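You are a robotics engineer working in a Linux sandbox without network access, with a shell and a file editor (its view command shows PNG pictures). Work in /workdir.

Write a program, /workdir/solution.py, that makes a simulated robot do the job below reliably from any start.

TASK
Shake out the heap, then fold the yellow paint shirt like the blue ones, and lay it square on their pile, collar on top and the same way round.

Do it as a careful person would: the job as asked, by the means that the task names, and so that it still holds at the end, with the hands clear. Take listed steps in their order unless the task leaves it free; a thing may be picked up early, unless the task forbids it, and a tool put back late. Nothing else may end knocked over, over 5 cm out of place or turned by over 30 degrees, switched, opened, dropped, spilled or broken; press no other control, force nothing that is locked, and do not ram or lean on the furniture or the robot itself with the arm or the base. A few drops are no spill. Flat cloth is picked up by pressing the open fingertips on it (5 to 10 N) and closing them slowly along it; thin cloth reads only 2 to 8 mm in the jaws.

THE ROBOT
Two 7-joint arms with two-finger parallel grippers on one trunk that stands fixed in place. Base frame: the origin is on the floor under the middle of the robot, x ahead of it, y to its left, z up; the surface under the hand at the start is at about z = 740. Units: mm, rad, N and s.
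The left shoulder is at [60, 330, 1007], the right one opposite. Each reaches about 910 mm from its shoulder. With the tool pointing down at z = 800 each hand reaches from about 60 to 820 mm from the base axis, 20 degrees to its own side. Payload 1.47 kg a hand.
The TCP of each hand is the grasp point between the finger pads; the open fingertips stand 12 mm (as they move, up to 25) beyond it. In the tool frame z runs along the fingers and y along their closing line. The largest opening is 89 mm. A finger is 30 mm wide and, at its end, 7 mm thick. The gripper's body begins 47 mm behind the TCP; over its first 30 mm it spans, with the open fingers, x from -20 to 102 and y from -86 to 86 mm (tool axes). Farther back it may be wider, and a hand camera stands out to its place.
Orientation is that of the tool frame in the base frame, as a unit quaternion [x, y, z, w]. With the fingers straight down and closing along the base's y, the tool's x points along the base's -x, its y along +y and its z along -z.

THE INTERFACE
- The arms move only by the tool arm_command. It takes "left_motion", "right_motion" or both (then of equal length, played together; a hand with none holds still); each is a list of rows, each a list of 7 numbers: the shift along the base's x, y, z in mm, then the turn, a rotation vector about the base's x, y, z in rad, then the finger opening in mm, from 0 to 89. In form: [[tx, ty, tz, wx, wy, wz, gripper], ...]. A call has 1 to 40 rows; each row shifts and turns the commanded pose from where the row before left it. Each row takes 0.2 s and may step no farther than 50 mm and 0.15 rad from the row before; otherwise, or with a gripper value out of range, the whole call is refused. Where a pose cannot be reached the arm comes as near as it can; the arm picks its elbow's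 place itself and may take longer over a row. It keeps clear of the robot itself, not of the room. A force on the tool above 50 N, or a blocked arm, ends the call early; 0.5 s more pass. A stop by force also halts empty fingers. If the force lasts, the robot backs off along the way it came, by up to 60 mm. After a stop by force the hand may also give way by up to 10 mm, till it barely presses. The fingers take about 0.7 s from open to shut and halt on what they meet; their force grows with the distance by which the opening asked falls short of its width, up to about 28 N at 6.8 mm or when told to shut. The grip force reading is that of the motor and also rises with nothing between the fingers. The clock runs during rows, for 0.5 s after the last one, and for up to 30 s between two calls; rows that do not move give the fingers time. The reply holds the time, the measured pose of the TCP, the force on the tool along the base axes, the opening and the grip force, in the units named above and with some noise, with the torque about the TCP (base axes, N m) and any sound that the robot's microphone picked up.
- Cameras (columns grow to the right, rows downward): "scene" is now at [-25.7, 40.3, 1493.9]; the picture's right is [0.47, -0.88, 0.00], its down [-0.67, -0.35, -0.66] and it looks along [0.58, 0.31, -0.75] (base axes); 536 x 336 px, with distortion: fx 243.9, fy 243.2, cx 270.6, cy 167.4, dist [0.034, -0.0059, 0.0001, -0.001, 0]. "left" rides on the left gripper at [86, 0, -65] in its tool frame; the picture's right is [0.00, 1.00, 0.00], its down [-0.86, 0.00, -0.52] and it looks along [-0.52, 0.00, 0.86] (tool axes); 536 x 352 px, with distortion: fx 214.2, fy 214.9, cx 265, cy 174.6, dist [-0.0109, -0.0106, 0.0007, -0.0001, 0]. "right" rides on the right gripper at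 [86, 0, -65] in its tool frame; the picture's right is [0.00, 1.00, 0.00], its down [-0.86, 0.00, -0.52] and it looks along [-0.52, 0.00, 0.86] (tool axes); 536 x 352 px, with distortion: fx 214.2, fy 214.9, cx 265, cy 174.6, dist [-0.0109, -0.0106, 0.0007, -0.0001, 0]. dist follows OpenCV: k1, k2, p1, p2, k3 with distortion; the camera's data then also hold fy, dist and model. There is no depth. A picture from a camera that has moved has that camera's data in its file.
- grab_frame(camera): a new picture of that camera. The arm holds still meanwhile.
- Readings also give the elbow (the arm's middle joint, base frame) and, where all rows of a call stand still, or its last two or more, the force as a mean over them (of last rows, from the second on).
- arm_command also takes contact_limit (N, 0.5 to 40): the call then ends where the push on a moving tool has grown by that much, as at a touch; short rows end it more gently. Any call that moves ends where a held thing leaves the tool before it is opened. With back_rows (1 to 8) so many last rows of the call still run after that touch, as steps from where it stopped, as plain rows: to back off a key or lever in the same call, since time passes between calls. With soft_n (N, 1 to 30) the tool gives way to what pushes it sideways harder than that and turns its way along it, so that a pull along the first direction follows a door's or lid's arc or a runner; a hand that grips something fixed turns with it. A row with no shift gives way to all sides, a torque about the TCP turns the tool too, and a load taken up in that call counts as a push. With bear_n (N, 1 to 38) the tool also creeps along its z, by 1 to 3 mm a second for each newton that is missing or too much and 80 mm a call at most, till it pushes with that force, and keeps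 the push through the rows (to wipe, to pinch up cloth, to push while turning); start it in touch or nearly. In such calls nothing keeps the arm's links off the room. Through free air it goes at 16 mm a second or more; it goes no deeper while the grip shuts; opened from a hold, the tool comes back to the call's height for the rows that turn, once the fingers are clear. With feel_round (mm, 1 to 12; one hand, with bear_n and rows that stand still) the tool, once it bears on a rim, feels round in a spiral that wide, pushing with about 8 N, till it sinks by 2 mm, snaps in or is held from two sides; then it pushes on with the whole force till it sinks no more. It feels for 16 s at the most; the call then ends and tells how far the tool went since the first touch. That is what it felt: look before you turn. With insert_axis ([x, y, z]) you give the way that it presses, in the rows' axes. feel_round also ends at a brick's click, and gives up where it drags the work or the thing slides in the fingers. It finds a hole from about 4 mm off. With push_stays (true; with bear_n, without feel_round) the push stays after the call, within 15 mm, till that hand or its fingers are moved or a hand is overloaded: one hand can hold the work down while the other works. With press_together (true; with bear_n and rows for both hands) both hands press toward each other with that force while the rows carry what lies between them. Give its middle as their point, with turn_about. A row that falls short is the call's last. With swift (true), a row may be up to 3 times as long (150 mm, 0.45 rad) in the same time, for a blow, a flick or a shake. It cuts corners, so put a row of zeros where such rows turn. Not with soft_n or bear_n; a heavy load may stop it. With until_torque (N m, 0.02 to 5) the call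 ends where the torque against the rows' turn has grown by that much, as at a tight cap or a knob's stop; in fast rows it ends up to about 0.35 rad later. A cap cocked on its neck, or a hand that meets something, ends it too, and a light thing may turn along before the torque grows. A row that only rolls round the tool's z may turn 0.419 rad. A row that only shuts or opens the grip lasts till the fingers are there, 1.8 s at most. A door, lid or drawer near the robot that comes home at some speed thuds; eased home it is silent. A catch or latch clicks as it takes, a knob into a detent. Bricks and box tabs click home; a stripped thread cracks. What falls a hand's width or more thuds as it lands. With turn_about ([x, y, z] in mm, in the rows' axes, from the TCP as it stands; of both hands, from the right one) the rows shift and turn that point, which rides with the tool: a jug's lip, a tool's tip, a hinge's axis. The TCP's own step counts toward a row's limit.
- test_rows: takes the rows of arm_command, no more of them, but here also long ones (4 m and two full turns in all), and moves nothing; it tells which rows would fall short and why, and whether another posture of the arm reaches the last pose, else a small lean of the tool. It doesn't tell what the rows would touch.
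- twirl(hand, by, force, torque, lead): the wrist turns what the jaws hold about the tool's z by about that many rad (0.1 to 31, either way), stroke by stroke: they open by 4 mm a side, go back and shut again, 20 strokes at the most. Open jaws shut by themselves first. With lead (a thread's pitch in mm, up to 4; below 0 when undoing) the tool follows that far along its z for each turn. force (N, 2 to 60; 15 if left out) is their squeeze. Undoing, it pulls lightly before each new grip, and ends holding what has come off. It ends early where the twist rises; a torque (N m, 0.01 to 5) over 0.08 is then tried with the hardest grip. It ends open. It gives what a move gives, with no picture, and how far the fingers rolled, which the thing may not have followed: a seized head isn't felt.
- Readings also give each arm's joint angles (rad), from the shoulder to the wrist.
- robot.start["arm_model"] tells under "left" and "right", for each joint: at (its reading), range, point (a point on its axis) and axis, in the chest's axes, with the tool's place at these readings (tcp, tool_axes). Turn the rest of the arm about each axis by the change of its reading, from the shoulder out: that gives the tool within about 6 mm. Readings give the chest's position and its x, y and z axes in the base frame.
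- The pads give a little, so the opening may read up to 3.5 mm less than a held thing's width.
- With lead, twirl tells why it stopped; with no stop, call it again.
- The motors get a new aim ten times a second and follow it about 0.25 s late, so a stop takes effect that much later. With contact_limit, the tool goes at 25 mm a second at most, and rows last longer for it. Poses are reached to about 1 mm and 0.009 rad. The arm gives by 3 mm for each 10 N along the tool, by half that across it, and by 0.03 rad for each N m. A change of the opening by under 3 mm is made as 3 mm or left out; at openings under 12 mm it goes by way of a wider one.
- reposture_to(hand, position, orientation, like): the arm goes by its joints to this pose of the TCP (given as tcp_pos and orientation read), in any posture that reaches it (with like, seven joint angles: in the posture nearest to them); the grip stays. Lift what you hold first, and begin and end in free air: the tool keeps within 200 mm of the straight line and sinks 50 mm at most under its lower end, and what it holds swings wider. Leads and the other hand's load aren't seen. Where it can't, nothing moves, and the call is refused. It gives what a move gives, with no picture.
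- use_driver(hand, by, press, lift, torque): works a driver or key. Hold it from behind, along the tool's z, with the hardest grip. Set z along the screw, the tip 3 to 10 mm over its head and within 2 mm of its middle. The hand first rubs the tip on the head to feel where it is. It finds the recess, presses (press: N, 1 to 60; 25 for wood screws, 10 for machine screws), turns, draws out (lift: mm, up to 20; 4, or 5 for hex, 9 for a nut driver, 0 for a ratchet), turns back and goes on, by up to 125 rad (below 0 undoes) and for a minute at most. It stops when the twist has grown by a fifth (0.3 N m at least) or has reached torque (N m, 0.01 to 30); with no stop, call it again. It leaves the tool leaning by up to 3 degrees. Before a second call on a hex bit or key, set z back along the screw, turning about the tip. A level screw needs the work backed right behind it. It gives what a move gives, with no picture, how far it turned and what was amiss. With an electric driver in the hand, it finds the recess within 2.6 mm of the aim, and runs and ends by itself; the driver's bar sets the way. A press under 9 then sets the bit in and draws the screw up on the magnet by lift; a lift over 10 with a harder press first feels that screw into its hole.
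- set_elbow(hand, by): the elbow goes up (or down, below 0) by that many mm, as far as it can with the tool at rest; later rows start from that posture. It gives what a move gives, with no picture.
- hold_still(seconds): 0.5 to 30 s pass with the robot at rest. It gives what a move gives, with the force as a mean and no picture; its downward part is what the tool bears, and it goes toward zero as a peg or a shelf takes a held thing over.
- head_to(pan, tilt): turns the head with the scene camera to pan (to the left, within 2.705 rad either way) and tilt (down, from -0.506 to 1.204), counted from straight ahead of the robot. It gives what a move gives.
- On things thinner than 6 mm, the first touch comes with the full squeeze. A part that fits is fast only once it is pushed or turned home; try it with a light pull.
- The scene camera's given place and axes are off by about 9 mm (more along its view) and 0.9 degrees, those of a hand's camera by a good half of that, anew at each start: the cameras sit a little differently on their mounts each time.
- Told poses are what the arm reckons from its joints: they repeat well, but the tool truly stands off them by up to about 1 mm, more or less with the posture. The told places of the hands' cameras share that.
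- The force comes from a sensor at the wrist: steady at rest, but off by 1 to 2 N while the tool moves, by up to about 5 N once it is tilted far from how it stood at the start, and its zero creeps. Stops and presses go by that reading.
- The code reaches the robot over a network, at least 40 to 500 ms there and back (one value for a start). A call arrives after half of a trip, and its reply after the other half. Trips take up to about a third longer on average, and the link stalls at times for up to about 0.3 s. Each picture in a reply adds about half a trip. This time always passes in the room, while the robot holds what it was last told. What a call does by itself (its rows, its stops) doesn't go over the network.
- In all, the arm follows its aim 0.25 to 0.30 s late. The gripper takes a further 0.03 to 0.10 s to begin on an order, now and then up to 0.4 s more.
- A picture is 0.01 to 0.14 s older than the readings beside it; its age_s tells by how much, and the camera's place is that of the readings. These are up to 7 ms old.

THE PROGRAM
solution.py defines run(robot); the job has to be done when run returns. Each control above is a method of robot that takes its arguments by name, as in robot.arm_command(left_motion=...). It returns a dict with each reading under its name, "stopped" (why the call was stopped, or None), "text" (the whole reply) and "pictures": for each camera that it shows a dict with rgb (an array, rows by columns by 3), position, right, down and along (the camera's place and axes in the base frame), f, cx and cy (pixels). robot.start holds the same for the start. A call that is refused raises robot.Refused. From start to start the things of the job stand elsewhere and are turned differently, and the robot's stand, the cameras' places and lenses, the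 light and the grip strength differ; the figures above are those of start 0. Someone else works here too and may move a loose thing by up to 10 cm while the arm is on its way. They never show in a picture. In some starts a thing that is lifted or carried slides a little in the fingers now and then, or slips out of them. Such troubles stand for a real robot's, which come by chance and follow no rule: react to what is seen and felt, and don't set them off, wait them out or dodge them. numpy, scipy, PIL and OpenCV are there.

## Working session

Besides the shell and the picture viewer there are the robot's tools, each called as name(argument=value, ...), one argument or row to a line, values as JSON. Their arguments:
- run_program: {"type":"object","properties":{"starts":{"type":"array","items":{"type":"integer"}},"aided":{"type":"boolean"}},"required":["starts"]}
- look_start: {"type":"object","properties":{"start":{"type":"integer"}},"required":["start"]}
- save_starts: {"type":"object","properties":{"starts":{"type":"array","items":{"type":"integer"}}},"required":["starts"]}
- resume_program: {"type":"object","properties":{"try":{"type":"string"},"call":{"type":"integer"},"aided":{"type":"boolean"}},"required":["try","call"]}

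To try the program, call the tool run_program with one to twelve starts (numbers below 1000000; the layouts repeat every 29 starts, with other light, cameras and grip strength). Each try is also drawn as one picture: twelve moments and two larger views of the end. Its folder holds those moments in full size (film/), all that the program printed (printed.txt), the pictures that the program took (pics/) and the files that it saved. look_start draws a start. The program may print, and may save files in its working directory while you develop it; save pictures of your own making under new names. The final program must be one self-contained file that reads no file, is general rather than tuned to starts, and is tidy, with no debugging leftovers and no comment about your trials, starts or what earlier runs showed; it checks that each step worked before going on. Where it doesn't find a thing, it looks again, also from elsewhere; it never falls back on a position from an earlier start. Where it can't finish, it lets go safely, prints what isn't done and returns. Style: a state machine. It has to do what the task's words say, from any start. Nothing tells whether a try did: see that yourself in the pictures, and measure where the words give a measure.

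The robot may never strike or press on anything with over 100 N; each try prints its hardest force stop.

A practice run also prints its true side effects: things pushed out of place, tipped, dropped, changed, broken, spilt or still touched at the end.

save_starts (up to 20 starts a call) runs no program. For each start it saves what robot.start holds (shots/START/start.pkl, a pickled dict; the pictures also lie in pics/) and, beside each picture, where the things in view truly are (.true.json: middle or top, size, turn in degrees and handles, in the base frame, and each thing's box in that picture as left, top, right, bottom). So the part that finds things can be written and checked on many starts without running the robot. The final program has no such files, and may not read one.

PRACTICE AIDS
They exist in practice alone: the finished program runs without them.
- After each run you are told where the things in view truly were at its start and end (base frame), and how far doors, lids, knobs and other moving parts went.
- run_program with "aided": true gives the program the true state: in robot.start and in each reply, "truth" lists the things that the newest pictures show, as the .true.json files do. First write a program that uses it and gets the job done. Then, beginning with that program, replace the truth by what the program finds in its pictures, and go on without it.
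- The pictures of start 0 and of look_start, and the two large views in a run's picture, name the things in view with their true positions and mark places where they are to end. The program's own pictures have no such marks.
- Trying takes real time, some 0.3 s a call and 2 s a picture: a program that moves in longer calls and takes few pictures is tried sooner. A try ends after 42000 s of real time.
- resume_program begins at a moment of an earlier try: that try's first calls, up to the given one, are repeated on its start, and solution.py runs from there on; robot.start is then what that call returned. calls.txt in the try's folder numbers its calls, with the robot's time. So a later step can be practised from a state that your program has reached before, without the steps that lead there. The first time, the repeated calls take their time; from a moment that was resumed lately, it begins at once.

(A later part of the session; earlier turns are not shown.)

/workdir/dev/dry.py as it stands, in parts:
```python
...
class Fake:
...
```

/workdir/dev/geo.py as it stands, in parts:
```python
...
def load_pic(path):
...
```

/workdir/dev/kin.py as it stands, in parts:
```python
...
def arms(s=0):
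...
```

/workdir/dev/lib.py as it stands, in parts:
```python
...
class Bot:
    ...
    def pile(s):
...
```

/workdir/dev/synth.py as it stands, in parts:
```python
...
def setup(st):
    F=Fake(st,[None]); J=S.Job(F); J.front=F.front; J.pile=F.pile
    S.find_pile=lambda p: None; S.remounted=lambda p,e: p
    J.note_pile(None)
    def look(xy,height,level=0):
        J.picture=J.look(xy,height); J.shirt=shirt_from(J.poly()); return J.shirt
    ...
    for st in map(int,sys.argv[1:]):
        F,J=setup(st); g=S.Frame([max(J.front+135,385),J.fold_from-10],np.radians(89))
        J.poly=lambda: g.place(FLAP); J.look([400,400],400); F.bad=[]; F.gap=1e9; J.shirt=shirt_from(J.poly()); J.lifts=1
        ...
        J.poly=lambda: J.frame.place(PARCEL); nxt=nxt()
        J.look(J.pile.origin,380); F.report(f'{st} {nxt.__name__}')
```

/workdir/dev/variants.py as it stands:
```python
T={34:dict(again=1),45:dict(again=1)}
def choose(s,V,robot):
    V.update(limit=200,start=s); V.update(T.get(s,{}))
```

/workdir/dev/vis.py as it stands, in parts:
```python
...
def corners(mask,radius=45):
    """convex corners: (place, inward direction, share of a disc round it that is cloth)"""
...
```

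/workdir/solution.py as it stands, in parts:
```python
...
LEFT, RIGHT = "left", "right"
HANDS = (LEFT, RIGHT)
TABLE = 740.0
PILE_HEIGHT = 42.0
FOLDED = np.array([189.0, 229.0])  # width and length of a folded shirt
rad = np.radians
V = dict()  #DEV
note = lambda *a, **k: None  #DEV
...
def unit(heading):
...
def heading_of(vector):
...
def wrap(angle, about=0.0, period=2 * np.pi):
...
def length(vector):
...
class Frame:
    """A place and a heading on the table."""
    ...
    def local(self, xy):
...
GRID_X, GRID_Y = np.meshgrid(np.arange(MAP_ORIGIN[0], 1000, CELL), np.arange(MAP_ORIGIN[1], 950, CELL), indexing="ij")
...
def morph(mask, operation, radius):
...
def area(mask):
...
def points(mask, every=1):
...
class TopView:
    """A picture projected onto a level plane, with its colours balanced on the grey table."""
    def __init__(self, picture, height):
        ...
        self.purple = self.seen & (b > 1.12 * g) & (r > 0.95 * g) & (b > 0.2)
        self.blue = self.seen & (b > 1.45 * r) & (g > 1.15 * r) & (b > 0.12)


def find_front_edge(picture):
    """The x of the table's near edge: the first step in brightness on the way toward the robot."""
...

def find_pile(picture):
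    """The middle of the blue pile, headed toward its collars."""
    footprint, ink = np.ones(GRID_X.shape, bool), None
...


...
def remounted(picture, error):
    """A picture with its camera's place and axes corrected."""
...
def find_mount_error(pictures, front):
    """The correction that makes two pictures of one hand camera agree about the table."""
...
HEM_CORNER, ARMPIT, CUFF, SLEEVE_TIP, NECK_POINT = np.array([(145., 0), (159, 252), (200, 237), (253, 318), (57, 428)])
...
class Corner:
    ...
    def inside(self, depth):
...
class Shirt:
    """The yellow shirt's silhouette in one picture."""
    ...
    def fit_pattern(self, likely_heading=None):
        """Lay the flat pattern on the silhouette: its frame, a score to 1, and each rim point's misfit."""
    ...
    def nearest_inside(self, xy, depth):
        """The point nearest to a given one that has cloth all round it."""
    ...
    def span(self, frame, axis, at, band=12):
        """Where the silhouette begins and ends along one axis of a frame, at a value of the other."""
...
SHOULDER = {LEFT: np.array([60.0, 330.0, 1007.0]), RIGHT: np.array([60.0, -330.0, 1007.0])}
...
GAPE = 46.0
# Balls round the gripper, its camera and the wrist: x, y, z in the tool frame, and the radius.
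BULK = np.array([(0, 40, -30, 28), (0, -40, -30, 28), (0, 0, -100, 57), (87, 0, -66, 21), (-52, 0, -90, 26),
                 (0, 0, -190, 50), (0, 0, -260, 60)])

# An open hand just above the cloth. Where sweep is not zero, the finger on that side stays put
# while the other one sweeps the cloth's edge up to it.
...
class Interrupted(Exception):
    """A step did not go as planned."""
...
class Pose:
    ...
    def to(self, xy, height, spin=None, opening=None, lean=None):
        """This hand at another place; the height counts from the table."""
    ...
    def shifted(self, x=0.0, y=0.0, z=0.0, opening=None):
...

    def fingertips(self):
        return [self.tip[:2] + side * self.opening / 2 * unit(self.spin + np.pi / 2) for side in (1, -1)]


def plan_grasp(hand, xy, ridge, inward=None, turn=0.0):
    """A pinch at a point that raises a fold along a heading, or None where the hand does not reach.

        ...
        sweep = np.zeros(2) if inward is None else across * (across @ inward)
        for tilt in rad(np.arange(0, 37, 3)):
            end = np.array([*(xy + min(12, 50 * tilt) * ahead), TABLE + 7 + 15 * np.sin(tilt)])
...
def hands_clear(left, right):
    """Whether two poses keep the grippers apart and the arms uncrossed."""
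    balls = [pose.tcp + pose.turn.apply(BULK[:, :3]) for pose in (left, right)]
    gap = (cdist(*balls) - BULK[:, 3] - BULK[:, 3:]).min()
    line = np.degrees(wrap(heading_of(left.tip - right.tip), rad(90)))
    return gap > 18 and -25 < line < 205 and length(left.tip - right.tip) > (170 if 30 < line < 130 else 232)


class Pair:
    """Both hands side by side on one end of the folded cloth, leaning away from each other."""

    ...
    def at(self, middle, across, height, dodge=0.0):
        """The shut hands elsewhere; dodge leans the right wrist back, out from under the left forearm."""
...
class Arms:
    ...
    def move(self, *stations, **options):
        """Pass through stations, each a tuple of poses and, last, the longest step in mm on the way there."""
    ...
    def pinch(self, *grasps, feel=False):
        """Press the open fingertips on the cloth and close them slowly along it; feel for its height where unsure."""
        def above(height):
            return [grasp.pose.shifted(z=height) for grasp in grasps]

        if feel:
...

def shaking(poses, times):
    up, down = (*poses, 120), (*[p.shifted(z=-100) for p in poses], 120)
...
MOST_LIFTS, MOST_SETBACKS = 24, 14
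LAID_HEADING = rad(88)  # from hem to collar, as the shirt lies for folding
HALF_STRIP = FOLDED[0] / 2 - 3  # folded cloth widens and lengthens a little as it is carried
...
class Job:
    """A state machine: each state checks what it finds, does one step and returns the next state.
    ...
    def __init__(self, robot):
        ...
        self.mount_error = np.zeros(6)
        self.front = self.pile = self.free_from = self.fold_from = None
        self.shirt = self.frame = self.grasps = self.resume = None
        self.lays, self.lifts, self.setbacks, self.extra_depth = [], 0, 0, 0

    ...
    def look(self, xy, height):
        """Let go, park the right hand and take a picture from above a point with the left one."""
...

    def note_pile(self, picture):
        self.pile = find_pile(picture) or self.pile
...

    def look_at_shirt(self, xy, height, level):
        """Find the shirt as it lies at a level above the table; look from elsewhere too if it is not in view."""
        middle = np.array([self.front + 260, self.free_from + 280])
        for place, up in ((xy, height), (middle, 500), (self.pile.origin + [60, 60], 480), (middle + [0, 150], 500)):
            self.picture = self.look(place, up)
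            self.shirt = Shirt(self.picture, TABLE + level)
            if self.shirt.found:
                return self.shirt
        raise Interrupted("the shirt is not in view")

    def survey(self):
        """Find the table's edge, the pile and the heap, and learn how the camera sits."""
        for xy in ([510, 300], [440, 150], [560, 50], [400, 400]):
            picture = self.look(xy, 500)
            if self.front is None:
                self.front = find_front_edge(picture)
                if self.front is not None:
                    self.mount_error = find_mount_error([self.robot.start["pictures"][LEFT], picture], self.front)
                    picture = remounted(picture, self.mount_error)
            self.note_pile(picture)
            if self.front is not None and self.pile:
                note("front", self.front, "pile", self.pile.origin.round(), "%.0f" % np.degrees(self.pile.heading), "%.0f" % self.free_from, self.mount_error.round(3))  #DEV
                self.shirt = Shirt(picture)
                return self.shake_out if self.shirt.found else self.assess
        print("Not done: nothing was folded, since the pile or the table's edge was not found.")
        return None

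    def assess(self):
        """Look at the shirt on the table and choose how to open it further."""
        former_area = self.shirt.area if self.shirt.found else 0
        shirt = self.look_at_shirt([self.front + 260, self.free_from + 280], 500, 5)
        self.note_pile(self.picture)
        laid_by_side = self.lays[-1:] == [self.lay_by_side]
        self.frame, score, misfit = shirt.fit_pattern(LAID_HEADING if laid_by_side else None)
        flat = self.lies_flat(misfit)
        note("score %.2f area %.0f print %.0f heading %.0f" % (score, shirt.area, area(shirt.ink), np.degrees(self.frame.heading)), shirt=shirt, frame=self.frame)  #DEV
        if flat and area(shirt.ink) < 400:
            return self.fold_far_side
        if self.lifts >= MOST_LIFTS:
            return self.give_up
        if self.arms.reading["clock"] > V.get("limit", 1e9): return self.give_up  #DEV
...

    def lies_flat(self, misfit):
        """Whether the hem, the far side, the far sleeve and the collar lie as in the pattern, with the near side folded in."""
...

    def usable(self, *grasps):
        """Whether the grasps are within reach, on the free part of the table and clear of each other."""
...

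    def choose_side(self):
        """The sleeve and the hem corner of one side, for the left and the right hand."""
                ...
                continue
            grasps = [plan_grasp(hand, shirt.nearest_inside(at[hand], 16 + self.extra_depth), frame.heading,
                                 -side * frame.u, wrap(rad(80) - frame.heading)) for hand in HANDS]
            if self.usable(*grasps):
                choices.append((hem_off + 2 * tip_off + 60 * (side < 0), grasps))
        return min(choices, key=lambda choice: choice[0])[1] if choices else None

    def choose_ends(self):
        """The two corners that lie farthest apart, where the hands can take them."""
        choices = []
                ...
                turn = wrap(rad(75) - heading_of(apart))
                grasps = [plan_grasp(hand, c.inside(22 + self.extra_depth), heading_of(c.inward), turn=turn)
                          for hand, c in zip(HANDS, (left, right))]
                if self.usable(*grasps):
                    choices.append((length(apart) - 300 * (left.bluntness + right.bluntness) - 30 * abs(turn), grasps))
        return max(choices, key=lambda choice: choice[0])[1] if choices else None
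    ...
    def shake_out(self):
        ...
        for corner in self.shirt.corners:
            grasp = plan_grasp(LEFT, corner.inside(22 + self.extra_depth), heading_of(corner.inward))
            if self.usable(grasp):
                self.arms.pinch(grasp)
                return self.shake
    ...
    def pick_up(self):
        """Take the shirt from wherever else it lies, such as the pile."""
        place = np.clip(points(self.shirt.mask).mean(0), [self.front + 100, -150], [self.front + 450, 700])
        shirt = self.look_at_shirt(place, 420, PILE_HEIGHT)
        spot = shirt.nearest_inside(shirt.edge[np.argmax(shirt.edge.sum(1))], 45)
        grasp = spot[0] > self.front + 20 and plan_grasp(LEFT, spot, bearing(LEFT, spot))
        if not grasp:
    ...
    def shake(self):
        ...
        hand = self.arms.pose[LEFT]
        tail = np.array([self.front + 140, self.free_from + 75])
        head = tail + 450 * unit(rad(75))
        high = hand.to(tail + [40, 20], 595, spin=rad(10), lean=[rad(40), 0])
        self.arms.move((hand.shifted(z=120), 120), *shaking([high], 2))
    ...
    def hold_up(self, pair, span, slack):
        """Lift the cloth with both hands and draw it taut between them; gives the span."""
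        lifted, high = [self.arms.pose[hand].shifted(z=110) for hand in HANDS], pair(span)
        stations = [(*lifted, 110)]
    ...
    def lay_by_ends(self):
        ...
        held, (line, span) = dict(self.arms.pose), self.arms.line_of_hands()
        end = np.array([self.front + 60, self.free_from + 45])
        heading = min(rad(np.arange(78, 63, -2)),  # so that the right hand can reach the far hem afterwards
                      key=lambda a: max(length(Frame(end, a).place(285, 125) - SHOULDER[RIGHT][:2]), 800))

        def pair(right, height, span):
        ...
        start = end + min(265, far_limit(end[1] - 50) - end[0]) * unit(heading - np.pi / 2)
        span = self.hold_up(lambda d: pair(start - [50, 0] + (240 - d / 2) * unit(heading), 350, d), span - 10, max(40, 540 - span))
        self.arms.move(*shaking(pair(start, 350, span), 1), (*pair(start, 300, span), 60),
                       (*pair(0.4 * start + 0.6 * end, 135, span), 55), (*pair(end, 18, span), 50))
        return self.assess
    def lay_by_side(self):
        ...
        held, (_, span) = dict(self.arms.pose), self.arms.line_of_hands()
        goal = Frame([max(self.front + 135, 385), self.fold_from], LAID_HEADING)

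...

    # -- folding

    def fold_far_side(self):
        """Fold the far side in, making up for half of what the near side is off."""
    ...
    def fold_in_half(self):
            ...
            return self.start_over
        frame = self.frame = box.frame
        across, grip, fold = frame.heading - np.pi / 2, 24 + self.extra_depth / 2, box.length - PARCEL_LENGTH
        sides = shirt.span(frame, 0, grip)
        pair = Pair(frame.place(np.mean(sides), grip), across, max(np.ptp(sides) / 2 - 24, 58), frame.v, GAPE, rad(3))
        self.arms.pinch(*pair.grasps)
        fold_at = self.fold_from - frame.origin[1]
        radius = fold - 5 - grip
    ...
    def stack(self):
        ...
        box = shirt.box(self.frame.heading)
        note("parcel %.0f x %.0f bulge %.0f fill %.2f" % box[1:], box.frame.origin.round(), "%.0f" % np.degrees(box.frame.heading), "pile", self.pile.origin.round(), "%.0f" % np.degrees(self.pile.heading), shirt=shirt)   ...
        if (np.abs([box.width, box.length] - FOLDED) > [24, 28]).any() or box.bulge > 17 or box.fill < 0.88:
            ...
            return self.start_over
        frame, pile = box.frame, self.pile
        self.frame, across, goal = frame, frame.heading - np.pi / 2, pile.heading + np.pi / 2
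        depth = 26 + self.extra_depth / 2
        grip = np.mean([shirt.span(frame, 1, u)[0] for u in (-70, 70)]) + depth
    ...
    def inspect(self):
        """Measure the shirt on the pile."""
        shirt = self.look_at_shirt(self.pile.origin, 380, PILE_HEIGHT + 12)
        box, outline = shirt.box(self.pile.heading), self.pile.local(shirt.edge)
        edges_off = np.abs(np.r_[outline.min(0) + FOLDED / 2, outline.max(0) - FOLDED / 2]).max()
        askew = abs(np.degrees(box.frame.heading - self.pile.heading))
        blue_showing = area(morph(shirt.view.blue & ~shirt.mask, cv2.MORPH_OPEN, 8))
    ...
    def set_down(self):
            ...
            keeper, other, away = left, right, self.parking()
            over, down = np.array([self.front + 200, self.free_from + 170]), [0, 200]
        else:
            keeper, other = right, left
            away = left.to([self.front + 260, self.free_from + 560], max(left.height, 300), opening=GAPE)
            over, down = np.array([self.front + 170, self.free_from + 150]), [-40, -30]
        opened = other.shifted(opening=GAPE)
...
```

View /workdir/dev/v.png

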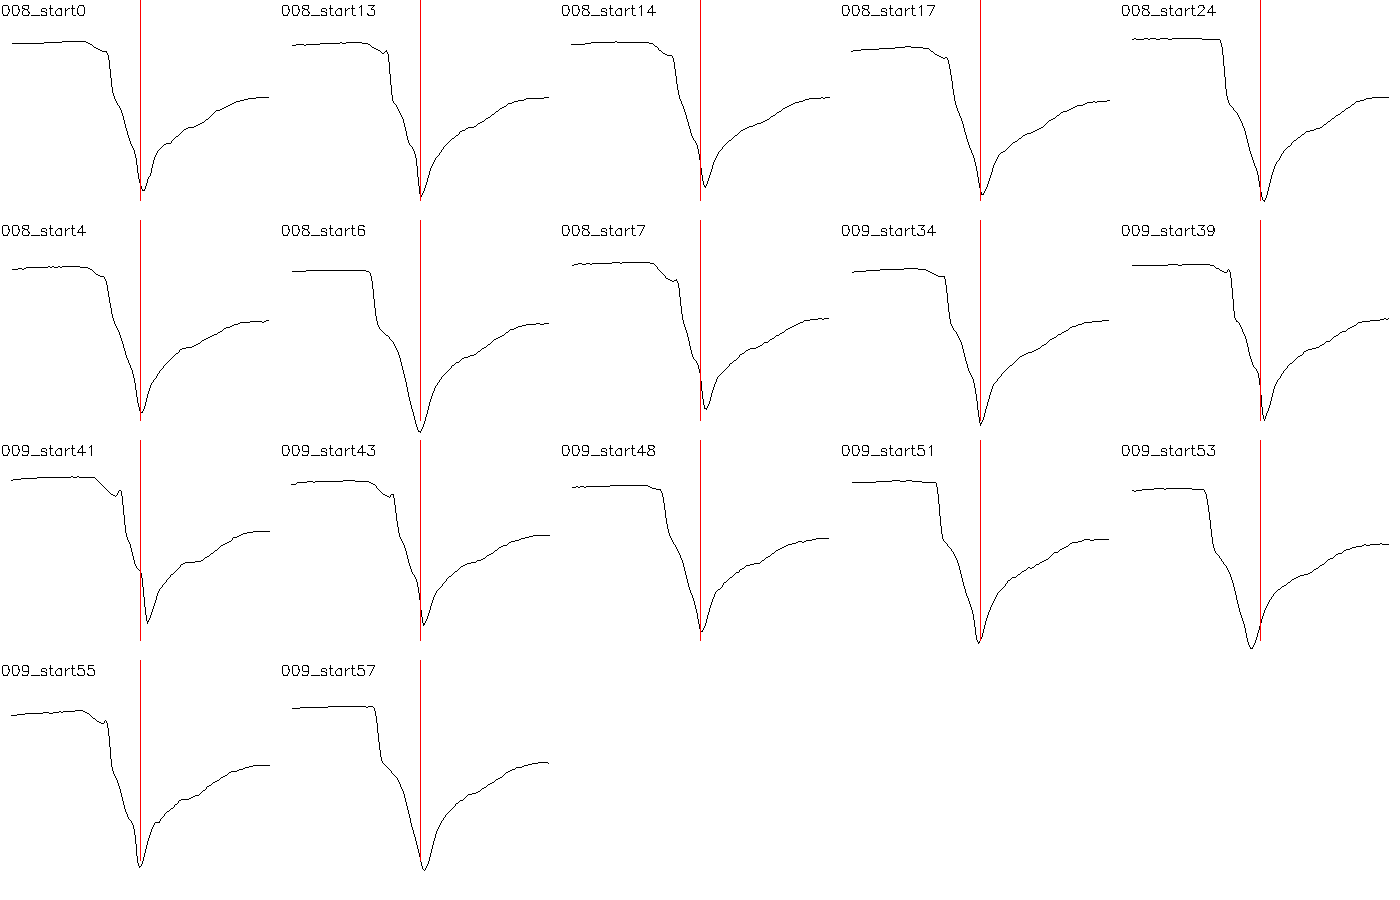

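```bash
cd /workdir && cp solution.py dev/exp6.py && python3 - <<'EOF'
s=open('solution.py').read()
def rep(a,b):
    global s
    assert s.count(a)==1,(s.count(a),a); s=s.replace(a,b)
rep("""        self.blue = self.seen & (b > 1.45 * r) & (g > 1.15 * r) & (b > 0.12)
""","""        self.blue = self.seen & (b > 1.45 * r) & (g > 1.15 * r) & (b > 0.12)
        self.wood = self.seen & (g < 0.8 * r) & (b < 0.9 * g) & (g > 0.13)
""")
rep('''def find_pile(picture):
''','''def find_basket_side(picture, front):
    """The y of the wall of the basket behind the pile, from the shadow at its foot."""
    view = TopView(picture, TABLE)
    band = np.abs(GRID_X[:, 0] - front - 480) < 80
    light = np.median(np.log(np.where(view.yellow, 1, view.light)[band]), 0)
    trough = (np.minimum(np.roll(light, 25), np.roll(light, -25)) - light > 0.15) & (GRID_Y[0] < picture["position"][1])
    if not trough.any():
        return None
    near_first = np.abs(GRID_Y[0] - GRID_Y[0, trough].max()) < 50
    return float(GRID_Y[0, near_first][np.argmin(light[near_first])])


def find_woodwork_side(picture, front):
    """The y at which the wooden things on the left of the table begin."""
    view = TopView(picture, TABLE)
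    wood = morph(view.wood & ~morph(morph(view.yellow, cv2.MORPH_OPEN, 10), cv2.MORPH_DILATE, 6), cv2.MORPH_OPEN, 12)
    wood &= (GRID_Y > picture["position"][1]) & (np.abs(GRID_X - front - 250) < 250)
    return float(GRID_Y[wood].min()) if wood.any() else None


def find_pile(picture):
''')
open('solution.py','w').write(s)
EOF
cat > /tmp/v.py <<'EOF'
import sys,glob,re,pickle; sys.path[:0]=['/workdir/dev','/workdir']
import numpy as np, cv2
from geo import *
from solution import *
B={0:3,4:-5,5:-5,6:-105,7:27,10:-5,12:40,13:-5,14:12,17:6,18:9,19:-39,21:-30,22:-55,24:-69,25:-55,26:10,27:32,28:-105}
DY=[0,-50,-50,-50,0,0,-100,0,0,-50,0,-50,0,0,0,0,-100,0,0,-50,-50,-50,-50,0,-100,-50,0,0,-100]
for d in sorted(glob.glob('/workdir/runs/00[89]_start*')):
    st=int(d.split('start')[-1])%29
    P=[load_pic(f) for f in sorted(glob.glob(d+'/pics/*left.png'))[:7]]; front=find_front_edge(P[1]); e=find_mount_error(P[:2],front); P=[remounted(p,e) for p in P[1:]]
    f=lambda v,o: '--' if v is None else '%d'%(v-o)
    print(d[-11:],'basket',B.get(st),[f(find_basket_side(p,front),B.get(st,DY[st])+115) for p in P],'wood',[f(find_woodwork_side(p,front),815+DY[st]) for p in P])
EOF
python3 /tmp/v.py | tr -d "'"
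```

```text
/008_start0 basket 3 [4, 0, -2, -2, 0, 0] wood [11, 9, 9, 9, 9, 9]
/008_start1 basket None [13, 7, 7, 7, 7, --] wood [11, 9, 9, 9, 9, 9]
008_start11 basket None [11, 11, 9, 11, 11, 9] wood [5, 5, 7, 7, 5, 7]
008_start13 basket -5 [0, -2, -2, -2, -2, --] wood [3, 5, 5, 3, 5, 1]
008_start14 basket 12 [5, 1, -1, 1, -1, --] wood [5, 7, 7, 7, 7, 5]
008_start17 basket 6 [3, -5, -5, -5, -5, -5] wood [7, 7, 9, 7, 7, 7]
008_start24 basket -69 [4, 2, 4, 2, 4, 2] wood [1, 3, 3, 3, 3, 3]
/008_start3 basket None [-3, -5, -5, -5, -7, -5] wood [5, 7, 7, 7, 7, 7]
/008_start4 basket -5 [0, -2, -2, -2, -2, --] wood [11, 11, 11, 11, 11, 11]
/008_start6 basket -105 [0, -4, -4, -2, -4, -4] wood [7, 7, 7, 7, 7, 7]
/008_start7 basket 27 [6, 4, 4, 4, 4, --] wood [-1, 3, 3, 3, 5, 1]
/008_start9 basket None [-277, 25, 25, 25, 25, --] wood [3, 3, 3, 3, 1, 3]
009_start34 basket -5 [0, -2, -4, -2, -2, -2] wood [9, 9, 7, 9, 9, 9]
009_start38 basket None [--, 25, 23, 23, 25, 23] wood [7, 7, 7, 7, 7, 7]
009_start39 basket -5 [4, 2, 2, 2, 2, --] wood [5, 5, 5, 5, 5, 5]
009_start41 basket 40 [7, 5, 5, 5, 5, 5] wood [3, 7, 7, 7, 7, 5]
009_start43 basket 12 [3, 1, -1, 1, 1, 1] wood [5, 7, 7, 7, 7, 7]
009_start45 basket None [-1, -5, -3, -3, -5, -3] wood [7, 7, 7, 7, 7, 7]
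009_start48 basket -39 [2, 0, 0, 0, 0, --] wood [7, 7, 7, 7, 7, 5]
009_start51 basket -55 [-2, -4, -4, -4, -4, -4] wood [11, 9, 7, 9, 9, 9]
009_start52 basket None [-5, -11, -11, -11, -9, -11] wood [13, 11, 11, 11, 11, 11]
009_start53 basket -69 [-10, -14, -14, -14, -14, -14] wood [-3, -1, -1, -1, -1, -1]
009_start55 basket 10 [-1, -9, -7, -9, -7, -7] wood [11, 9, 9, 9, 9, 9]
009_start57 basket -105 [4, 0, 0, 0, 2, --] wood [5, 5, 5, 5, 5, 5]
```

```bash
cd /workdir && python3 - <<'EOF'
s=open('solution.py').read()
def rep(a,b):
    global s
    assert s.count(a)==1,(s.count(a),a); s=s.replace(a,b)
rep("band = np.abs(GRID_X[:, 0] - front - 480) < 80","band = np.abs(GRID_X[:, 0] - front - 420) < 45")
rep("PILE_HEIGHT = 42.0\n","PILE_HEIGHT, BASKET_HEIGHT = 42.0, 85.0\n")
a=s.index("# Balls round the gripper"); b=s.index("# An open hand just above")
s=s[:a]+'''# Balls round the gripper, its camera and the wrist, and round one shut finger: x, y, z in the tool frame, and the radius.
BODY = np.array([(0, 22, -80, 36), (0, -22, -80, 36), (0, 0, -125, 55), (87, 0, -66, 21), (-52, 0, -78, 23),
                 (0, 0, -190, 50), (0, 0, -260, 60)])
FINGER = np.array([(8, 3, 17, 7), (-8, 3, 17, 7), (5, 7, -4, 13), (-5, 7, -4, 13), (0, 15, -35, 19), (0, 23, -62, 19)])

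'''+s[b:]
rep('''    def fingertips(self):
        return [self.tip[:2] + side * self.opening / 2 * unit(self.spin + np.pi / 2) for side in (1, -1)]
''','''    def balls(self):
        """Middles and radii of balls that enclose the hand."""
        finger = FINGER + [0, self.opening / 2, 0, 0]
        balls = np.vstack([BODY, finger, finger * [1, -1, 1, 1]])
        return self.tcp + self.turn.apply(balls[:, :3]), balls[:, 3]
''')
rep('''    balls = [pose.tcp + pose.turn.apply(BULK[:, :3]) for pose in (left, right)]
    gap = (cdist(*balls) - BULK[:, 3] - BULK[:, 3:]).min()
''','''    (left_middles, radii), (right_middles, _) = left.balls(), right.balls()
    gap = (cdist(left_middles, right_middles) - radii - radii[:, None]).min()
''')
rep("(170 if 30 < line < 130 else 232)","(170 if 30 < line < 130 else 215)")
rep('''def shaking(poses, times):''','''class Table:
    """What is known of the table: its front edge, the pile, and the things on either side of the free part."""

    def __init__(self, front):
        self.front, self.pile = front, None
        self.basket_side, self.woodwork_side = -1000.0, 2000.0
        self.spread_from = self.fold_from = None

    def update(self, picture):
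        self.pile = find_pile(picture) or self.pile
        self.basket_side = find_basket_side(picture, self.front) or self.basket_side
        self.woodwork_side = find_woodwork_side(picture, self.front) or self.woodwork_side
        if self.pile:
            pile_side = max(self.pile.place(FOLDED / 2 * [u, v])[1] for u in (-1, 1) for v in (-1, 1))
            self.spread_from = max(pile_side + 72, self.basket_side + 40, 150)
            self.fold_from = max(pile_side + 60, self.basket_side + 68, 198)

    def spot(self, ahead, along):
        """A place on the free part."""
        return np.array([self.front + ahead, self.spread_from + along])

    def steepest(self, xy, span):
        """The greatest heading at which a span from a place ends short of the woodwork."""
        return np.arcsin(np.clip((self.woodwork_side - 60 - xy[1]) / span, 0.5, 1))

    def has_room(self, grasp):
        """Whether the fingers stand on the table and the hand keeps clear of all on it."""
        if not grasp:
            return False
        for pose in grasp.pose.shifted(z=-9), grasp.pose.shifted(*grasp.sweep * GAPE / 2, -9, opening=0):
            middles, radii = pose.balls()
            x, y, height = (middles - [0, 0, TABLE]).T
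            beyond = ([*(np.abs(self.pile.local(middles[:, :2])) - FOLDED / 2 - 10).T, height - PILE_HEIGHT - 2],
                      [self.front + 335 - x, y - self.basket_side - 8, height - BASKET_HEIGHT - 2],
                      [self.woodwork_side - 20 - y, height - BASKET_HEIGHT])
            if any((np.linalg.norm(np.maximum(gaps, 0), axis=0) < radii).any() for gaps in beyond):
                return False
            if not self.front - 22 < x[height < 20].min() < self.front + 560:
                return False
        return True

    def first_with_room(self, grasps):
        return next(filter(self.has_room, grasps), None)


def shaking(poses, times):''')
rep('''        self.front = self.pile = self.free_from = self.fold_from = None
        self.shirt = self.frame = self.grasps = self.resume = None
''','''        self.table = self.picture = self.shirt = self.frame = self.grasps = self.resume = None
''')
a=s.index("    def note_pile(self"); b=s.index("    def lies_flat(")
s=s[:a]+'''    def look_at_shirt(self, xy, height, level):
        """Find the shirt as it lies at a level above the table; look from elsewhere too if it is not in view."""
        table = self.table
        for place, up in ((xy, height), (table.spot(260, 220), 500), (table.pile.origin + 60, 480), (table.spot(260, 370), 500)):
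            self.picture = self.look(place, up)
            self.shirt = Shirt(self.picture, TABLE + level)
            if self.shirt.found:
                return self.shirt
        raise Interrupted("the shirt is not in view")

    def survey(self):
        """Find the table's edge, the pile and the heap, and learn how the camera sits."""
        for xy in ([510, 300], [440, 150], [560, 50], [400, 400]):
            picture = self.look(xy, 500)
            if not self.table:
                front = find_front_edge(picture)
                if front is None:
                    continue
                self.table = Table(front)
                self.mount_error = find_mount_error([self.robot.start["pictures"][LEFT], picture], front)
                picture = remounted(picture, self.mount_error)
            self.table.update(picture)
            if self.table.pile:
                note("table", {k: np.round(getattr(v, "origin", v)).tolist() for k, v in vars(self.table).items()})  #DEV
                self.shirt = Shirt(picture)
                return self.shake_out if self.shirt.found else self.assess
        print("Not done: nothing was folded, since the pile or the table's edge was not found.")
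        return None

    def assess(self):
        """Look at the shirt on the table and choose how to open it further."""
        former_area = self.shirt.area if self.shirt.found else 0
        shirt = self.look_at_shirt(self.table.spot(260, 220), 500, 5)
        self.table.update(self.picture)
        last = self.lays[-1] if self.lays else None
        laid_by_side = last in (self.lay_by_side, self.smooth)
        self.frame, score, misfit = shirt.fit_pattern(LAID_HEADING if laid_by_side else None)
        flat, face_down = self.lies_flat(misfit), area(shirt.ink) < 400
        note("score %.2f area %.0f print %.0f heading %.0f" % (score, shirt.area, area(shirt.ink), np.degrees(self.frame.heading)), shirt=shirt, frame=self.frame)  #DEV
        if flat and face_down:
            return self.fold_far_side
        if self.lifts >= MOST_LIFTS:
            return self.give_up
        if self.arms.reading["clock"] > V.get("limit", 1e9): return self.give_up  #DEV
        if not self.lifts or self.lays.count(self.lay_by_side) >= 6 or self.lays.count(self.lay_by_ends) >= 4:
            return self.shake_out
        face_down = face_down or V.get("smooth_any")  #DEV
        self.grasps = last == self.lay_by_side and face_down and self.choose_collar_and_hem()
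        if self.grasps:
            return self.smooth
        self.grasps = score > (0.2 if laid_by_side else 0.26) and shirt.area > 54000 and self.choose_side()
        if self.grasps:
            return self.lay_by_side
        no_gain = self.lays[-2:] == [self.lay_by_ends] * 2 and shirt.area < 1.1 * former_area
        self.grasps = not no_gain and self.choose_ends()
        if self.grasps:
            return self.lay_by_ends
        if score > 0.35:
            tips = [self.frame.place(SLEEVE_TIP * [side, 1]) for side in (1, -1)]
            shirt.corners.sort(key=lambda corner: min(length(corner.place - tip) for tip in tips))
        return self.shake_out

'''+s[b:]
a=s.index("    def usable(self"); b=s.index("    def choose_side(")
s=s[:a]+'''    def usable(self, grasps):
        return all(map(self.table.has_room, grasps)) and hands_clear(*[grasp.pose for grasp in grasps])

'''+s[b:]
rep('''            grasps = [plan_grasp(hand, shirt.nearest_inside(at[hand], 16 + self.extra_depth), frame.heading,
                                 -side * frame.u, wrap(rad(80) - frame.heading)) for hand in HANDS]
            if self.usable(*grasps):
''','''            turn, ways = wrap(rad(80) - frame.heading), ((16, -side * frame.u), (22, None), (36, None))
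            grasps = [self.table.first_with_room(
                plan_grasp(hand, shirt.nearest_inside(at[hand], depth + self.extra_depth), frame.heading, inward, turn)
                for depth, inward in ways) for hand in HANDS]
            if self.usable(grasps):
''')
rep('''                grasps = [plan_grasp(hand, c.inside(22 + self.extra_depth), heading_of(c.inward), turn=turn)
                          for hand, c in zip(HANDS, (left, right))]
                if self.usable(*grasps):
''','''                grasps = [self.choose_corner(LEFT, left, turn), self.choose_corner(RIGHT, right, turn)]
                if self.usable(grasps):
''')
rep('''    def choose_ends(self):
''','''    def choose_collar_and_hem(self):
        """The middles of the collar and the hem, if a pleat has left them too near each other."""
        frame = Frame(self.frame.place(0, 200), LAID_HEADING)
        frame = Frame(frame.place(self.shirt.span(frame, 0, 0)[0] + HALF_STRIP, 0), LAID_HEADING)
        hem, collar = self.shirt.span(frame, 1, 0, 5)
        note("length", round(collar - hem))  #DEV
        if not 340 < collar - hem < 404 or self.shirt.area < 85000:
            return None
        grasps = [plan_grasp(hand, frame.place(0, v + 20 * way), frame.heading + np.pi / 2, way * frame.v)
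                  for hand, v, way in ((LEFT, collar, -1), (RIGHT, hem, 1))]
        return grasps if self.usable(grasps) else None

    def choose_corner(self, hand, corner, turn=0.0):
        return self.table.first_with_room(
            plan_grasp(hand, corner.inside(depth + self.extra_depth), heading_of(corner.inward), turn=turn) for depth in (22, 38))

    def choose_ends(self):
''')
rep('''            grasp = plan_grasp(LEFT, corner.inside(22 + self.extra_depth), heading_of(corner.inward))
            if self.usable(grasp):
''','''            grasp = self.choose_corner(LEFT, corner)
            if grasp:
''')
rep("place = np.clip(points(self.shirt.mask).mean(0), [self.front + 100, -150], [self.front + 450, 700])","front = self.table.front\n        place = np.clip(points(self.shirt.mask).mean(0), [front + 100, -150], [front + 450, 700])")
rep("grasp = spot[0] > self.front + 20 and","grasp = spot[0] > front + 20 and")
rep('''        tail = np.array([self.front + 140, self.free_from + 75])
        head = tail + 450 * unit(rad(75))
''','''        tail = self.table.spot(140, 25)
        head = tail + 450 * unit(min(rad(75), self.table.steepest(tail, 450)))
''')
rep('''        end = np.array([self.front + 60, self.free_from + 45])
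        heading = min(rad(np.arange(78, 63, -2)),  # so that the right hand can reach the far hem afterwards
                      key=lambda a: max(length(Frame(end, a).place(285, 125) - SHOULDER[RIGHT][:2]), 800))
''','''        end = self.table.spot(np.clip(350 - self.table.front, 40, 60), 0)
        end += np.array([-15, 25]) * (self.lays.count(self.lay_by_ends) % 2 == 0)  # a second lay goes elsewhere
        heading = min(rad(np.arange(78, 61, -2)),  # so that the right hand can reach the far hem afterwards
                      key=lambda a: max(length(Frame(end, a).place(285, 125) - SHOULDER[RIGHT][:2]), 800))
''')
rep('''max(40, 540 - span))
''','''max(40, 540 - span))
        heading = min(heading, self.table.steepest(end, span))
''')
rep("goal = Frame([max(self.front + 135, 385), self.fold_from], LAID_HEADING)","goal = Frame([max(self.table.front + 135, 385), self.table.fold_from], LAID_HEADING)")
rep('''    # -- folding

''','''    def smooth(self):
        """Draw the collar and the hem apart, to open a pleat across the chest."""
        self.lays.append(self.smooth)
        self.arms.pinch(*self.grasps)
        left, right = (self.arms.pose[hand].shifted(z=12) for hand in HANDS)
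        self.arms.move((left, right, 20), (left, right, 20))
        self.arms.move((left.shifted(*110 * unit(LAID_HEADING)), 6), contact_limit=2)
        return self.assess

    # -- folding

''')
rep("fold_at = self.fold_from - frame.origin[1]","fold_at = self.table.fold_from - frame.origin[1]")
rep('''        self.note_pile(self.picture)
        box = shirt.box''','''        pile = self.table.pile = find_pile(self.picture) or self.table.pile
        box = shirt.box''')
rep('''self.pile.origin.round(), "%.0f" % np.degrees(self.pile.heading), shirt=shirt)''','''pile.origin.round(), "%.0f" % np.degrees(pile.heading), shirt=shirt)''')
rep('''        frame, pile = box.frame, self.pile
        self.frame, across, goal = frame, frame.heading - np.pi / 2, pile.heading + np.pi / 2
''','''        frame = self.frame = box.frame
        across, goal = frame.heading - np.pi / 2, pile.heading + np.pi / 2
''')
rep('''        shirt = self.look_at_shirt(self.pile.origin, 380, PILE_HEIGHT + 12)
        box, outline = shirt.box(self.pile.heading), self.pile.local(shirt.edge)
''','''        pile = self.table.pile
        shirt = self.look_at_shirt(pile.origin, 380, PILE_HEIGHT + 12)
        box, outline = shirt.box(pile.heading), pile.local(shirt.edge)
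''')
rep("box.frame.heading - self.pile.heading","box.frame.heading - pile.heading")
rep("over, down = np.array([self.front + 200, self.free_from + 170]), [0, 200]","over, down = self.table.spot(200, 110), [0, 200]")
rep("left.to([self.front + 260, self.free_from + 560], max","left.to(self.table.spot(260, 500), max")
rep("over, down = np.array([self.front + 170, self.free_from + 150]), [-40, -30]","over, down = self.table.spot(170, 90), [-40, -30]")
open('solution.py','w').write(s)
EOF
grep -n "self.front\|self.pile\|free_from" solution.py | grep -v "^5[0-9][0-9]\|^6[0-2][0-9]" | head; cd dev; cat > rej.py <<'EOF'
from dry import *
from solution import *
import cv2
def pics_of(run,st): return [load_pic(f) for f in sorted(glob.glob(f'/workdir/runs/{run}_start{st}/pics/*left.png'))]
def job(run,st,k,last=None):
    P=pics_of(run,st); F=Fake(st%29,P[1:2]); F.start=dict(F.start,pictures={'left':P[0]}); J=S.Job(F); J.survey(); F.pics=[P[k+1]]; J.lifts=1
    if last: J.lays=[J.lay_by_side]
    return F,J
if __name__=='__main__':
  for a in sys.argv[1:]:
    run,st,k,*last=a.split(':'); F,J=job(run,int(st),int(k),last); nxt=J.assess(); t=J.table; F.basket=np.array([t.front+490,t.basket_side-130])
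    g=J.grasps; txt=' '.join('%s%s%s'%(x.pose.hand[0],x.pose.tip[:2].round().astype(int).tolist(),'s' if x.sweep.any() else '') for x in g) if g else ''
    F.gap=1e9; F.bad=[]; nxt(); print(a,nxt.__name__,txt,'gap %.0f %s'%(F.gap,F.where),len(F.bad),F.bad[0][:60] if F.bad else '')
EOF
python3 rej.py 009:34:{2,3,10} 009:38:{2,3} 009:43:{2,4,5,7} 009:45:{2,5,7:s,9:s} 009:51:{2,9} 009:52:{2,5,6} 009:53:{4,5,7} 009:55:{2,3,8} 009:39:2 009:41:{2,3} 009:48:2 009:57:2 008:9:2 008:6:5:s
```

```text
630:        self.front, self.pile = front, None
635:        self.pile = find_pile(picture) or self.pile
636:        self.basket_side = find_basket_side(picture, self.front) or self.basket_side
637:        self.woodwork_side = find_woodwork_side(picture, self.front) or self.woodwork_side
638:        if self.pile:
639:            pile_side = max(self.pile.place(FOLDED / 2 * [u, v])[1] for u in (-1, 1) for v in (-1, 1))
645:        return np.array([self.front + ahead, self.spread_from + along])
658:            beyond = ([*(np.abs(self.pile.local(middles[:, :2])) - FOLDED / 2 - 10).T, height - PILE_HEIGHT - 2],
659:                      [self.front + 335 - x, y - self.basket_side - 8, height - BASKET_HEIGHT - 2],
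663:            if not self.front - 22 < x[height < 20].min() < self.front + 560:
009:34:2 lay_by_side l[330, 206] r[598, 217]s gap 38 pinch:7/9:L22R22 0 
009:34:3 lay_by_side l[317, 185]s r[601, 206]s gap 40 pinch:5/9:L22R23 0 
009:34:10 lay_by_side l[592, 276]s r[318, 212]s gap 18 hold_up:0/8:L31R28 0 
009:38:2 lay_by_side l[645, 156]s r[417, 156]s gap -15 hold_up:0/9:L31R28 0 
009:38:3 lay_by_side l[647, 148]s r[419, 164]s gap -26 hold_up:0/9:L31R28 5 pinch left BASKET row6/7
009:43:2 lay_by_ends l[483, 669] r[565, 271] gap 142 lay_by_ends:14/15:L29R28 0 
009:43:4 lay_by_side l[572, 272]s r[328, 314] gap -24 hold_up:1/9:L31R28 0 
009:43:5 lay_by_side l[573, 286]s r[335, 325] gap -19 hold_up:0/9:L31R28 0 
009:43:7 lay_by_side l[554, 284] r[340, 310] gap -25 hold_up:0/9:L32R28 0 
009:45:2 lay_by_side l[364, 170]s r[641, 175]s gap 25 pinch:5/9:L22R43 0 
009:45:5 lay_by_side l[634, 221]s r[378, 149]s gap 31 hold_up:0/9:L31R28 0 
009:45:7:s smooth l[441, 591]s r[427, 203]s gap 201 smooth:0/2:L32R28 0 
009:45:9:s smooth l[435, 569]s r[422, 197]s gap 192 smooth:0/2:L32R28 0 
009:51:2 lay_by_side l[240, 151]s r[522, 200]s gap 43 pinch:4/8:L22R22 0 
009:51:9 lay_by_side l[243, 157]s r[471, 197]s gap 12 pinch:4/8:L22R22 0 
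009:52:2 lay_by_ends l[494, 653] r[304, 248] gap 146 pinch:4/7:L30R28 0 
009:52:5 lay_by_side l[580, 277]s r[306, 267]s gap -9 hold_up:0/9:L31R28 0 
009:52:6 lay_by_side l[596, 254]s r[326, 254]s gap -15 hold_up:0/9:L31R28 0 
009:53:4 lay_by_ends l[371, 584] r[245, 160] gap 192 hold_up:0/6:L30R28 0 
009:53:5 lay_by_side l[517, 209]s r[305, 147]s gap 26 hold_up:0/8:L32R28 0 
009:53:7 lay_by_side l[272, 145]s r[527, 188]s gap 25 pinch:4/8:L22R22 0 
009:55:2 lay_by_side l[243, 252]s r[525, 280]s gap 48 pinch:7/9:L22R22 0 
009:55:3 lay_by_side l[232, 250]s r[526, 252]s gap 60 pinch:5/9:L22R22 0 
009:55:8 lay_by_side l[531, 303]s r[263, 253]s gap 7 hold_up:0/9:L31R28 0 
009:39:2 lay_by_side l[273, 173]s r[554, 223]s gap 37 pinch:5/9:L22R22 0 
009:41:2 lay_by_side l[522, 263]s r[286, 209]s gap 17 hold_up:0/8:L31R28 0 
009:41:3 lay_by_side l[539, 282]s r[291, 216]s gap 18 hold_up:0/8:L31R28 0 
009:48:2 lay_by_side l[351, 164]s r[597, 148]s gap 23 pinch:4/8:L22R23 0 
009:57:2 lay_by_side l[311, 153]s r[578, 209]s gap 21 pinch:5/9:L22R23 0 
008:9:2 lay_by_side l[411, 161]s r[698, 168] gap 23 pinch:5/9:L22R43 0 
008:6:5:s smooth l[393, 535]s r[380, 161]s gap 198 smooth:0/2:L32R28 0 
```

```bash
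cd /workdir && python3 - <<'EOF'
s=open('solution.py').read()
def rep(a,b):
    global s
    assert s.count(a)==1,(s.count(a),a); s=s.replace(a,b)
rep('''class Pair:
''','''def raised(poses, height):
    """Poses higher up; a right hand that would rise under the left forearm leans out of its way."""
    poses = [pose.shifted(z=height) for pose in poses]
    if len(poses) == 2 and abs(heading_of(poses[0].tip - poses[1].tip)) < rad(35) and length(poses[0].tip - poses[1].tip) > 200:
        poses[1] = poses[1].to(poses[1].tip, poses[1].height, lean=poses[1].lean + [0, rad(0.25) * height])
    return poses


class Pair:
''')
rep('''            return [grasp.pose.shifted(z=height) for grasp in grasps]
''','''            return raised([grasp.pose for grasp in grasps], height)
''')
rep("lifted, high = [self.arms.pose[hand].shifted(z=110) for hand in HANDS], pair(span)","lifted, high = raised([self.arms.pose[hand] for hand in HANDS], 110), pair(span)")
open('solution.py','w').write(s)
EOF
cd dev; cat > one.py <<'EOF'
from rej import *
for a in sys.argv[1:]:
    run,st,k,*last=a.split(':'); F,J=job(run,int(st),int(k),last); nxt=J.assess(); mv=J.arms.move; out=[]
    def move(*st,**o):
        F.gap=1e9; mv(*st,**o); out.append('%.0f %s'%(F.gap,F.where))
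    J.arms.move=move; F.bad=[]; nxt(); print(a,nxt.__name__,out[:4],len(F.bad))
EOF
python3 one.py 009:34:10 009:38:{2,3} 009:43:{4,5,7} 009:52:{5,6} 009:55:8 009:41:3
```

```text
009:34:10 lay_by_side ['57 move:5/6:L31R28', '54 move:8/9:L31R28', '87 move:0/9:L31R28', '150 move:0/12:L25R22'] 0
009:38:2 lay_by_side ['7 move:6/7:L32R28', '5 move:8/9:L32R28', '42 move:0/10:L32R28', '150 move:0/12:L25R22'] 0
009:38:3 lay_by_side ['2 move:6/7:L32R28', '-0 move:8/9:L32R28', '31 move:0/10:L32R28', '150 move:0/12:L25R22'] 6
009:43:4 lay_by_side ['16 move:5/7:L31R28', '15 move:7/9:L32R28', '22 move:0/10:L32R28', '160 move:0/12:L25R22'] 0
009:43:5 lay_by_side ['18 move:6/8:L31R28', '23 move:7/9:L32R28', '35 move:0/10:L31R28', '160 move:0/12:L25R22'] 0
009:43:7 lay_by_side ['-4 move:5/7:L32R28', '-2 move:0/9:L32R28', '6 move:0/10:L32R28', '160 move:0/12:L25R22'] 0
009:52:5 lay_by_side ['38 move:6/7:L31R28', '37 move:5/9:L31R28', '50 move:0/10:L31R28', '156 move:0/12:L25R22'] 0
009:52:6 lay_by_side ['31 move:6/7:L31R28', '29 move:8/9:L31R28', '44 move:0/10:L31R28', '156 move:0/12:L25R22'] 0
009:55:8 lay_by_side ['58 move:6/7:L31R28', '55 move:8/9:L31R28', '75 move:0/10:L31R28', '155 move:0/12:L25R22'] 0
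009:41:3 lay_by_side ['54 move:6/7:L32R28', '50 move:8/9:L32R28', '87 move:0/9:L32R28', '152 move:0/12:L25R22'] 0
```

```bash
cd /workdir && python3 - <<'EOF'
s=open('solution.py').read()
def rep(a,b):
    global s
    assert s.count(a)==1,(s.count(a),a); s=s.replace(a,b)
rep("def plan_grasp(hand, xy, ridge, inward=None, turn=0.0):","def plan_grasp(hand, xy, ridge, inward=None, turn=0.0, least_tilt=0):")
rep("for tilt in rad(np.arange(0, 37, 3)):","for tilt in rad(np.arange(least_tilt, 37, 3)):")
rep('''            grasps = [self.table.first_with_room(
                plan_grasp(hand, shirt.nearest_inside(at[hand], depth + self.extra_depth), frame.heading, inward, turn)
                for depth, inward in ways) for hand in HANDS]
''','''            tilts = {LEFT: 0, RIGHT: 15 if abs(frame.heading) < rad(45) else 0}  # clear of the left forearm
            grasps = [self.table.first_with_room(
                plan_grasp(hand, shirt.nearest_inside(at[hand], depth + self.extra_depth), frame.heading, inward, turn, tilts[hand])
                for depth, inward in ways) for hand in HANDS]
''')
open('solution.py','w').write(s)
EOF
cd dev; python3 one.py 009:34:10 009:38:{2,3} 009:43:{4,5,7} 009:52:{5,6} 009:55:8 009:41:3 009:53:5; sed -i 's/rad(0.25) \* height/rad(0.0) * height/' ../solution.py; python3 one.py 009:38:{2,3} 009:43:{4,5,7} 009:52:6;  sed -i 's/rad(0.0) \* height/rad(0.25) * height/' ../solution.py
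```

```text
009:34:10 lay_by_side ['103 move:5/6:L31R28', '100 move:8/9:L31R28', '131 move:0/9:L25R22', '150 move:0/12:L25R22'] 0
009:38:2 lay_by_side ['46 move:6/7:L31R28', '43 move:8/9:L31R28', '73 move:1/10:L24R22', '150 move:0/12:L25R22'] 0
009:38:3 lay_by_side ['35 move:6/7:L31R28', '33 move:8/9:L31R28', '66 move:0/10:L31R28', '150 move:0/12:L25R22'] 6
009:43:4 lay_by_side ['51 move:5/7:L31R28', '52 move:8/9:L31R28', '60 move:0/10:L31R28', '160 move:0/12:L25R22'] 0
009:43:5 lay_by_side ['48 move:5/7:L31R28', '50 move:8/9:L31R28', '56 move:0/10:L31R28', '160 move:0/12:L25R22'] 0
009:43:7 lay_by_ends ['277 move:4/7:L25R22', '277 move:0/9:L25R22', '195 move:5/6:L31R18', '199 move:0/12:L31R18'] 0
009:52:5 lay_by_side ['81 move:6/7:L31R28', '79 move:8/9:L31R28', '94 move:0/10:L31R28', '156 move:0/12:L25R22'] 0
009:52:6 lay_by_side ['73 move:6/7:L31R28', '71 move:8/9:L31R28', '85 move:0/10:L31R28', '155 move:0/12:L25R22'] 0
009:55:8 lay_by_side ['102 move:6/7:L31R28', '98 move:8/9:L31R28', '118 move:0/10:L25R22', '155 move:0/12:L25R22'] 0
009:41:3 lay_by_side ['101 move:6/7:L25R22', '98 move:8/9:L31R28', '105 move:0/9:L25R22', '152 move:0/12:L25R22'] 0
009:53:5 lay_by_ends ['177 move:3/6:L31R28', '197 move:0/9:L31R28', '175 move:0/6:L31R28', '226 move:0/14:L24R22'] 0
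009:38:2 lay_by_side ['24 move:4/7:L31R28', '43 move:8/9:L31R28', '15 move:0/9:L31R28', '150 move:0/12:L25R22'] 0
009:38:3 lay_by_side ['11 move:4/7:L31R28', '33 move:8/9:L31R28', '2 move:0/9:L31R28', '150 move:0/12:L25R22'] 6
009:43:4 lay_by_side ['11 move:4/7:L31R28', '52 move:8/9:L31R28', '4 move:0/9:L31R28', '160 move:0/12:L25R22'] 0
009:43:5 lay_by_side ['9 move:4/7:L31R28', '50 move:8/9:L31R28', '2 move:0/9:L31R28', '160 move:0/12:L25R22'] 0
009:43:7 lay_by_ends ['277 move:4/7:L25R22', '277 move:0/9:L25R22', '195 move:5/6:L31R18', '199 move:0/12:L31R18'] 0
009:52:6 lay_by_side ['37 move:4/7:L30R28', '71 move:8/9:L31R28', '22 move:1/9:L30R28', '155 move:0/12:L25R22'] 0
```

```bash
cd /workdir && python3 - <<'EOF'
s=open('solution.py').read()
def rep(a,b):
    global s
    assert s.count(a)==1,(s.count(a),a); s=s.replace(a,b)
rep("(170 if 30 < line < 130 else 215)","np.interp(line, [10, 40, 120, 170], [200, 170, 170, 225])")
rep("length(poses[0].tip - poses[1].tip) > 200:","length(poses[0].tip - poses[1].tip) > 180:")
open('solution.py','w').write(s)
d=open('dev/synth.py').read()
a=d.index("    F=Fake(st,[None])"); b=d.index("    def look(xy")
d=d[:a]+"""    F=Fake(st,[None]); J=S.Job(F); J.table=S.Table(F.front); J.table.pile=F.pile
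    S.find_pile=lambda p: None; S.remounted=lambda p,e: p; S.find_basket_side=lambda p,f: F.basket[1]+115; S.find_woodwork_side=lambda p,f: 820+F.dy
    J.table.update(None)
"""+d[b:]
d=d.replace("J.front+135,385),J.fold_from-10","J.table.front+135,385),J.table.fold_from-10").replace("J.pile.origin","J.table.pile.origin")
open('dev/synth.py','w').write(d)
open('dev/variants.py','w').write("T={63:dict(again=1),50:dict(again=1)}\ndef choose(s,V,robot):\n    V.update(limit=190,start=s,smooth_any=1); V.update(T.get(s,{}))\n")
EOF
cd dev; python3 one.py 009:43:7 009:53:5; python3 synth.py 4 9 12 14 24 | cut -c1-150; python3 dry.py 009 38 43 52 53 55 57 2>&1 | awk '{g=0; for(i=1;i<=NF;i++) if($i=="gap") g=$(i+1)+0; if(g<25 || $NF!="0") print}' | cut -c1-170 | head -30
```

```text
009:43:7 lay_by_side ['43 move:5/7:L31R28', '43 move:8/9:L31R28', '52 move:0/10:L31R28', '160 move:0/12:L25R22'] 0
009:53:5 lay_by_side ['70 move:4/6:L25R22', '71 move:2/9:L25R22', '72 move:0/9:L25R22', '147 move:0/12:L25R22'] 0
4 inspect clock 44 gap 22(stack:4/21:L24R22) {'left': [-0.2, 2.2], 'right': [-2.2, 1.9]} [array([ 471.,  183., 1034.]), array([ 419.,   46., 1033.])] 
9 inspect clock 44 gap 24(stack:5/23:L24R22) {'left': [-0.2, 2.2], 'right': [-2.0, 1.7]} [array([ 609.,  133., 1034.]), array([ 544.,    0., 1034.])] 
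12 inspect clock 44 gap 15(stack:3/20:L24R22) {'left': [-0.3, 2.6], 'right': [-2.1, 1.9]} [array([ 445.,  236., 1034.]), array([ 420.,   97., 1033.])]
       pinch right BASKET row6/7
       pinch right BASKET row6/9
14 inspect clock 45 gap 22(stack:4/22:L24R22) {'left': [-0.5, 2.2], 'right': [-2.1, 1.8]} [array([ 509.,  292., 1034.]), array([ 451.,  157., 1033.])]
24 inspect clock 44 gap 21(stack:5/23:L24R22) {'left': [-0.2, 2.5], 'right': [-2.2, 1.9]} [array([ 455.,   91., 1034.]), array([ 410.,  -47., 1034.])]
38:4 lay_by_side clock 21 gap 33(pinch:8/9:L31R28) {'left': [-0.1, 1.2], 'right': [-0.7, 1.1]} [array([643., 170., 771.]), array([420., 188., 774.])] bad 6
       pinch left BASKET row6/7
       pinch left BASKET row4/9
55:8 shake_out clock 8 gap 174(look:2/11:L29R28) {'left': [-0.6, 0.7], 'right': [-0.4, -0.0]}  bad 2
       pinch left row5/7 [210. 322. 793.] e10 w0.03 q[-0.76 -2.02  1.43  3.16  1.4   2.04  0.19] jump0.92
       pinch left row6/7 [210. 322. 771.] e14 w0.04 q[-0.72 -2.01  1.61  3.16  1.57  2.03  0.23] jump0.18
57:3 lay_by_side clock 22 gap 21(pinch:5/9:L22R23) {'left': [-2.5, 0.5], 'right': [-2.3, -0.3]} [array([333., 182., 927.]), array([544., 154., 897.])] bad 0
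```

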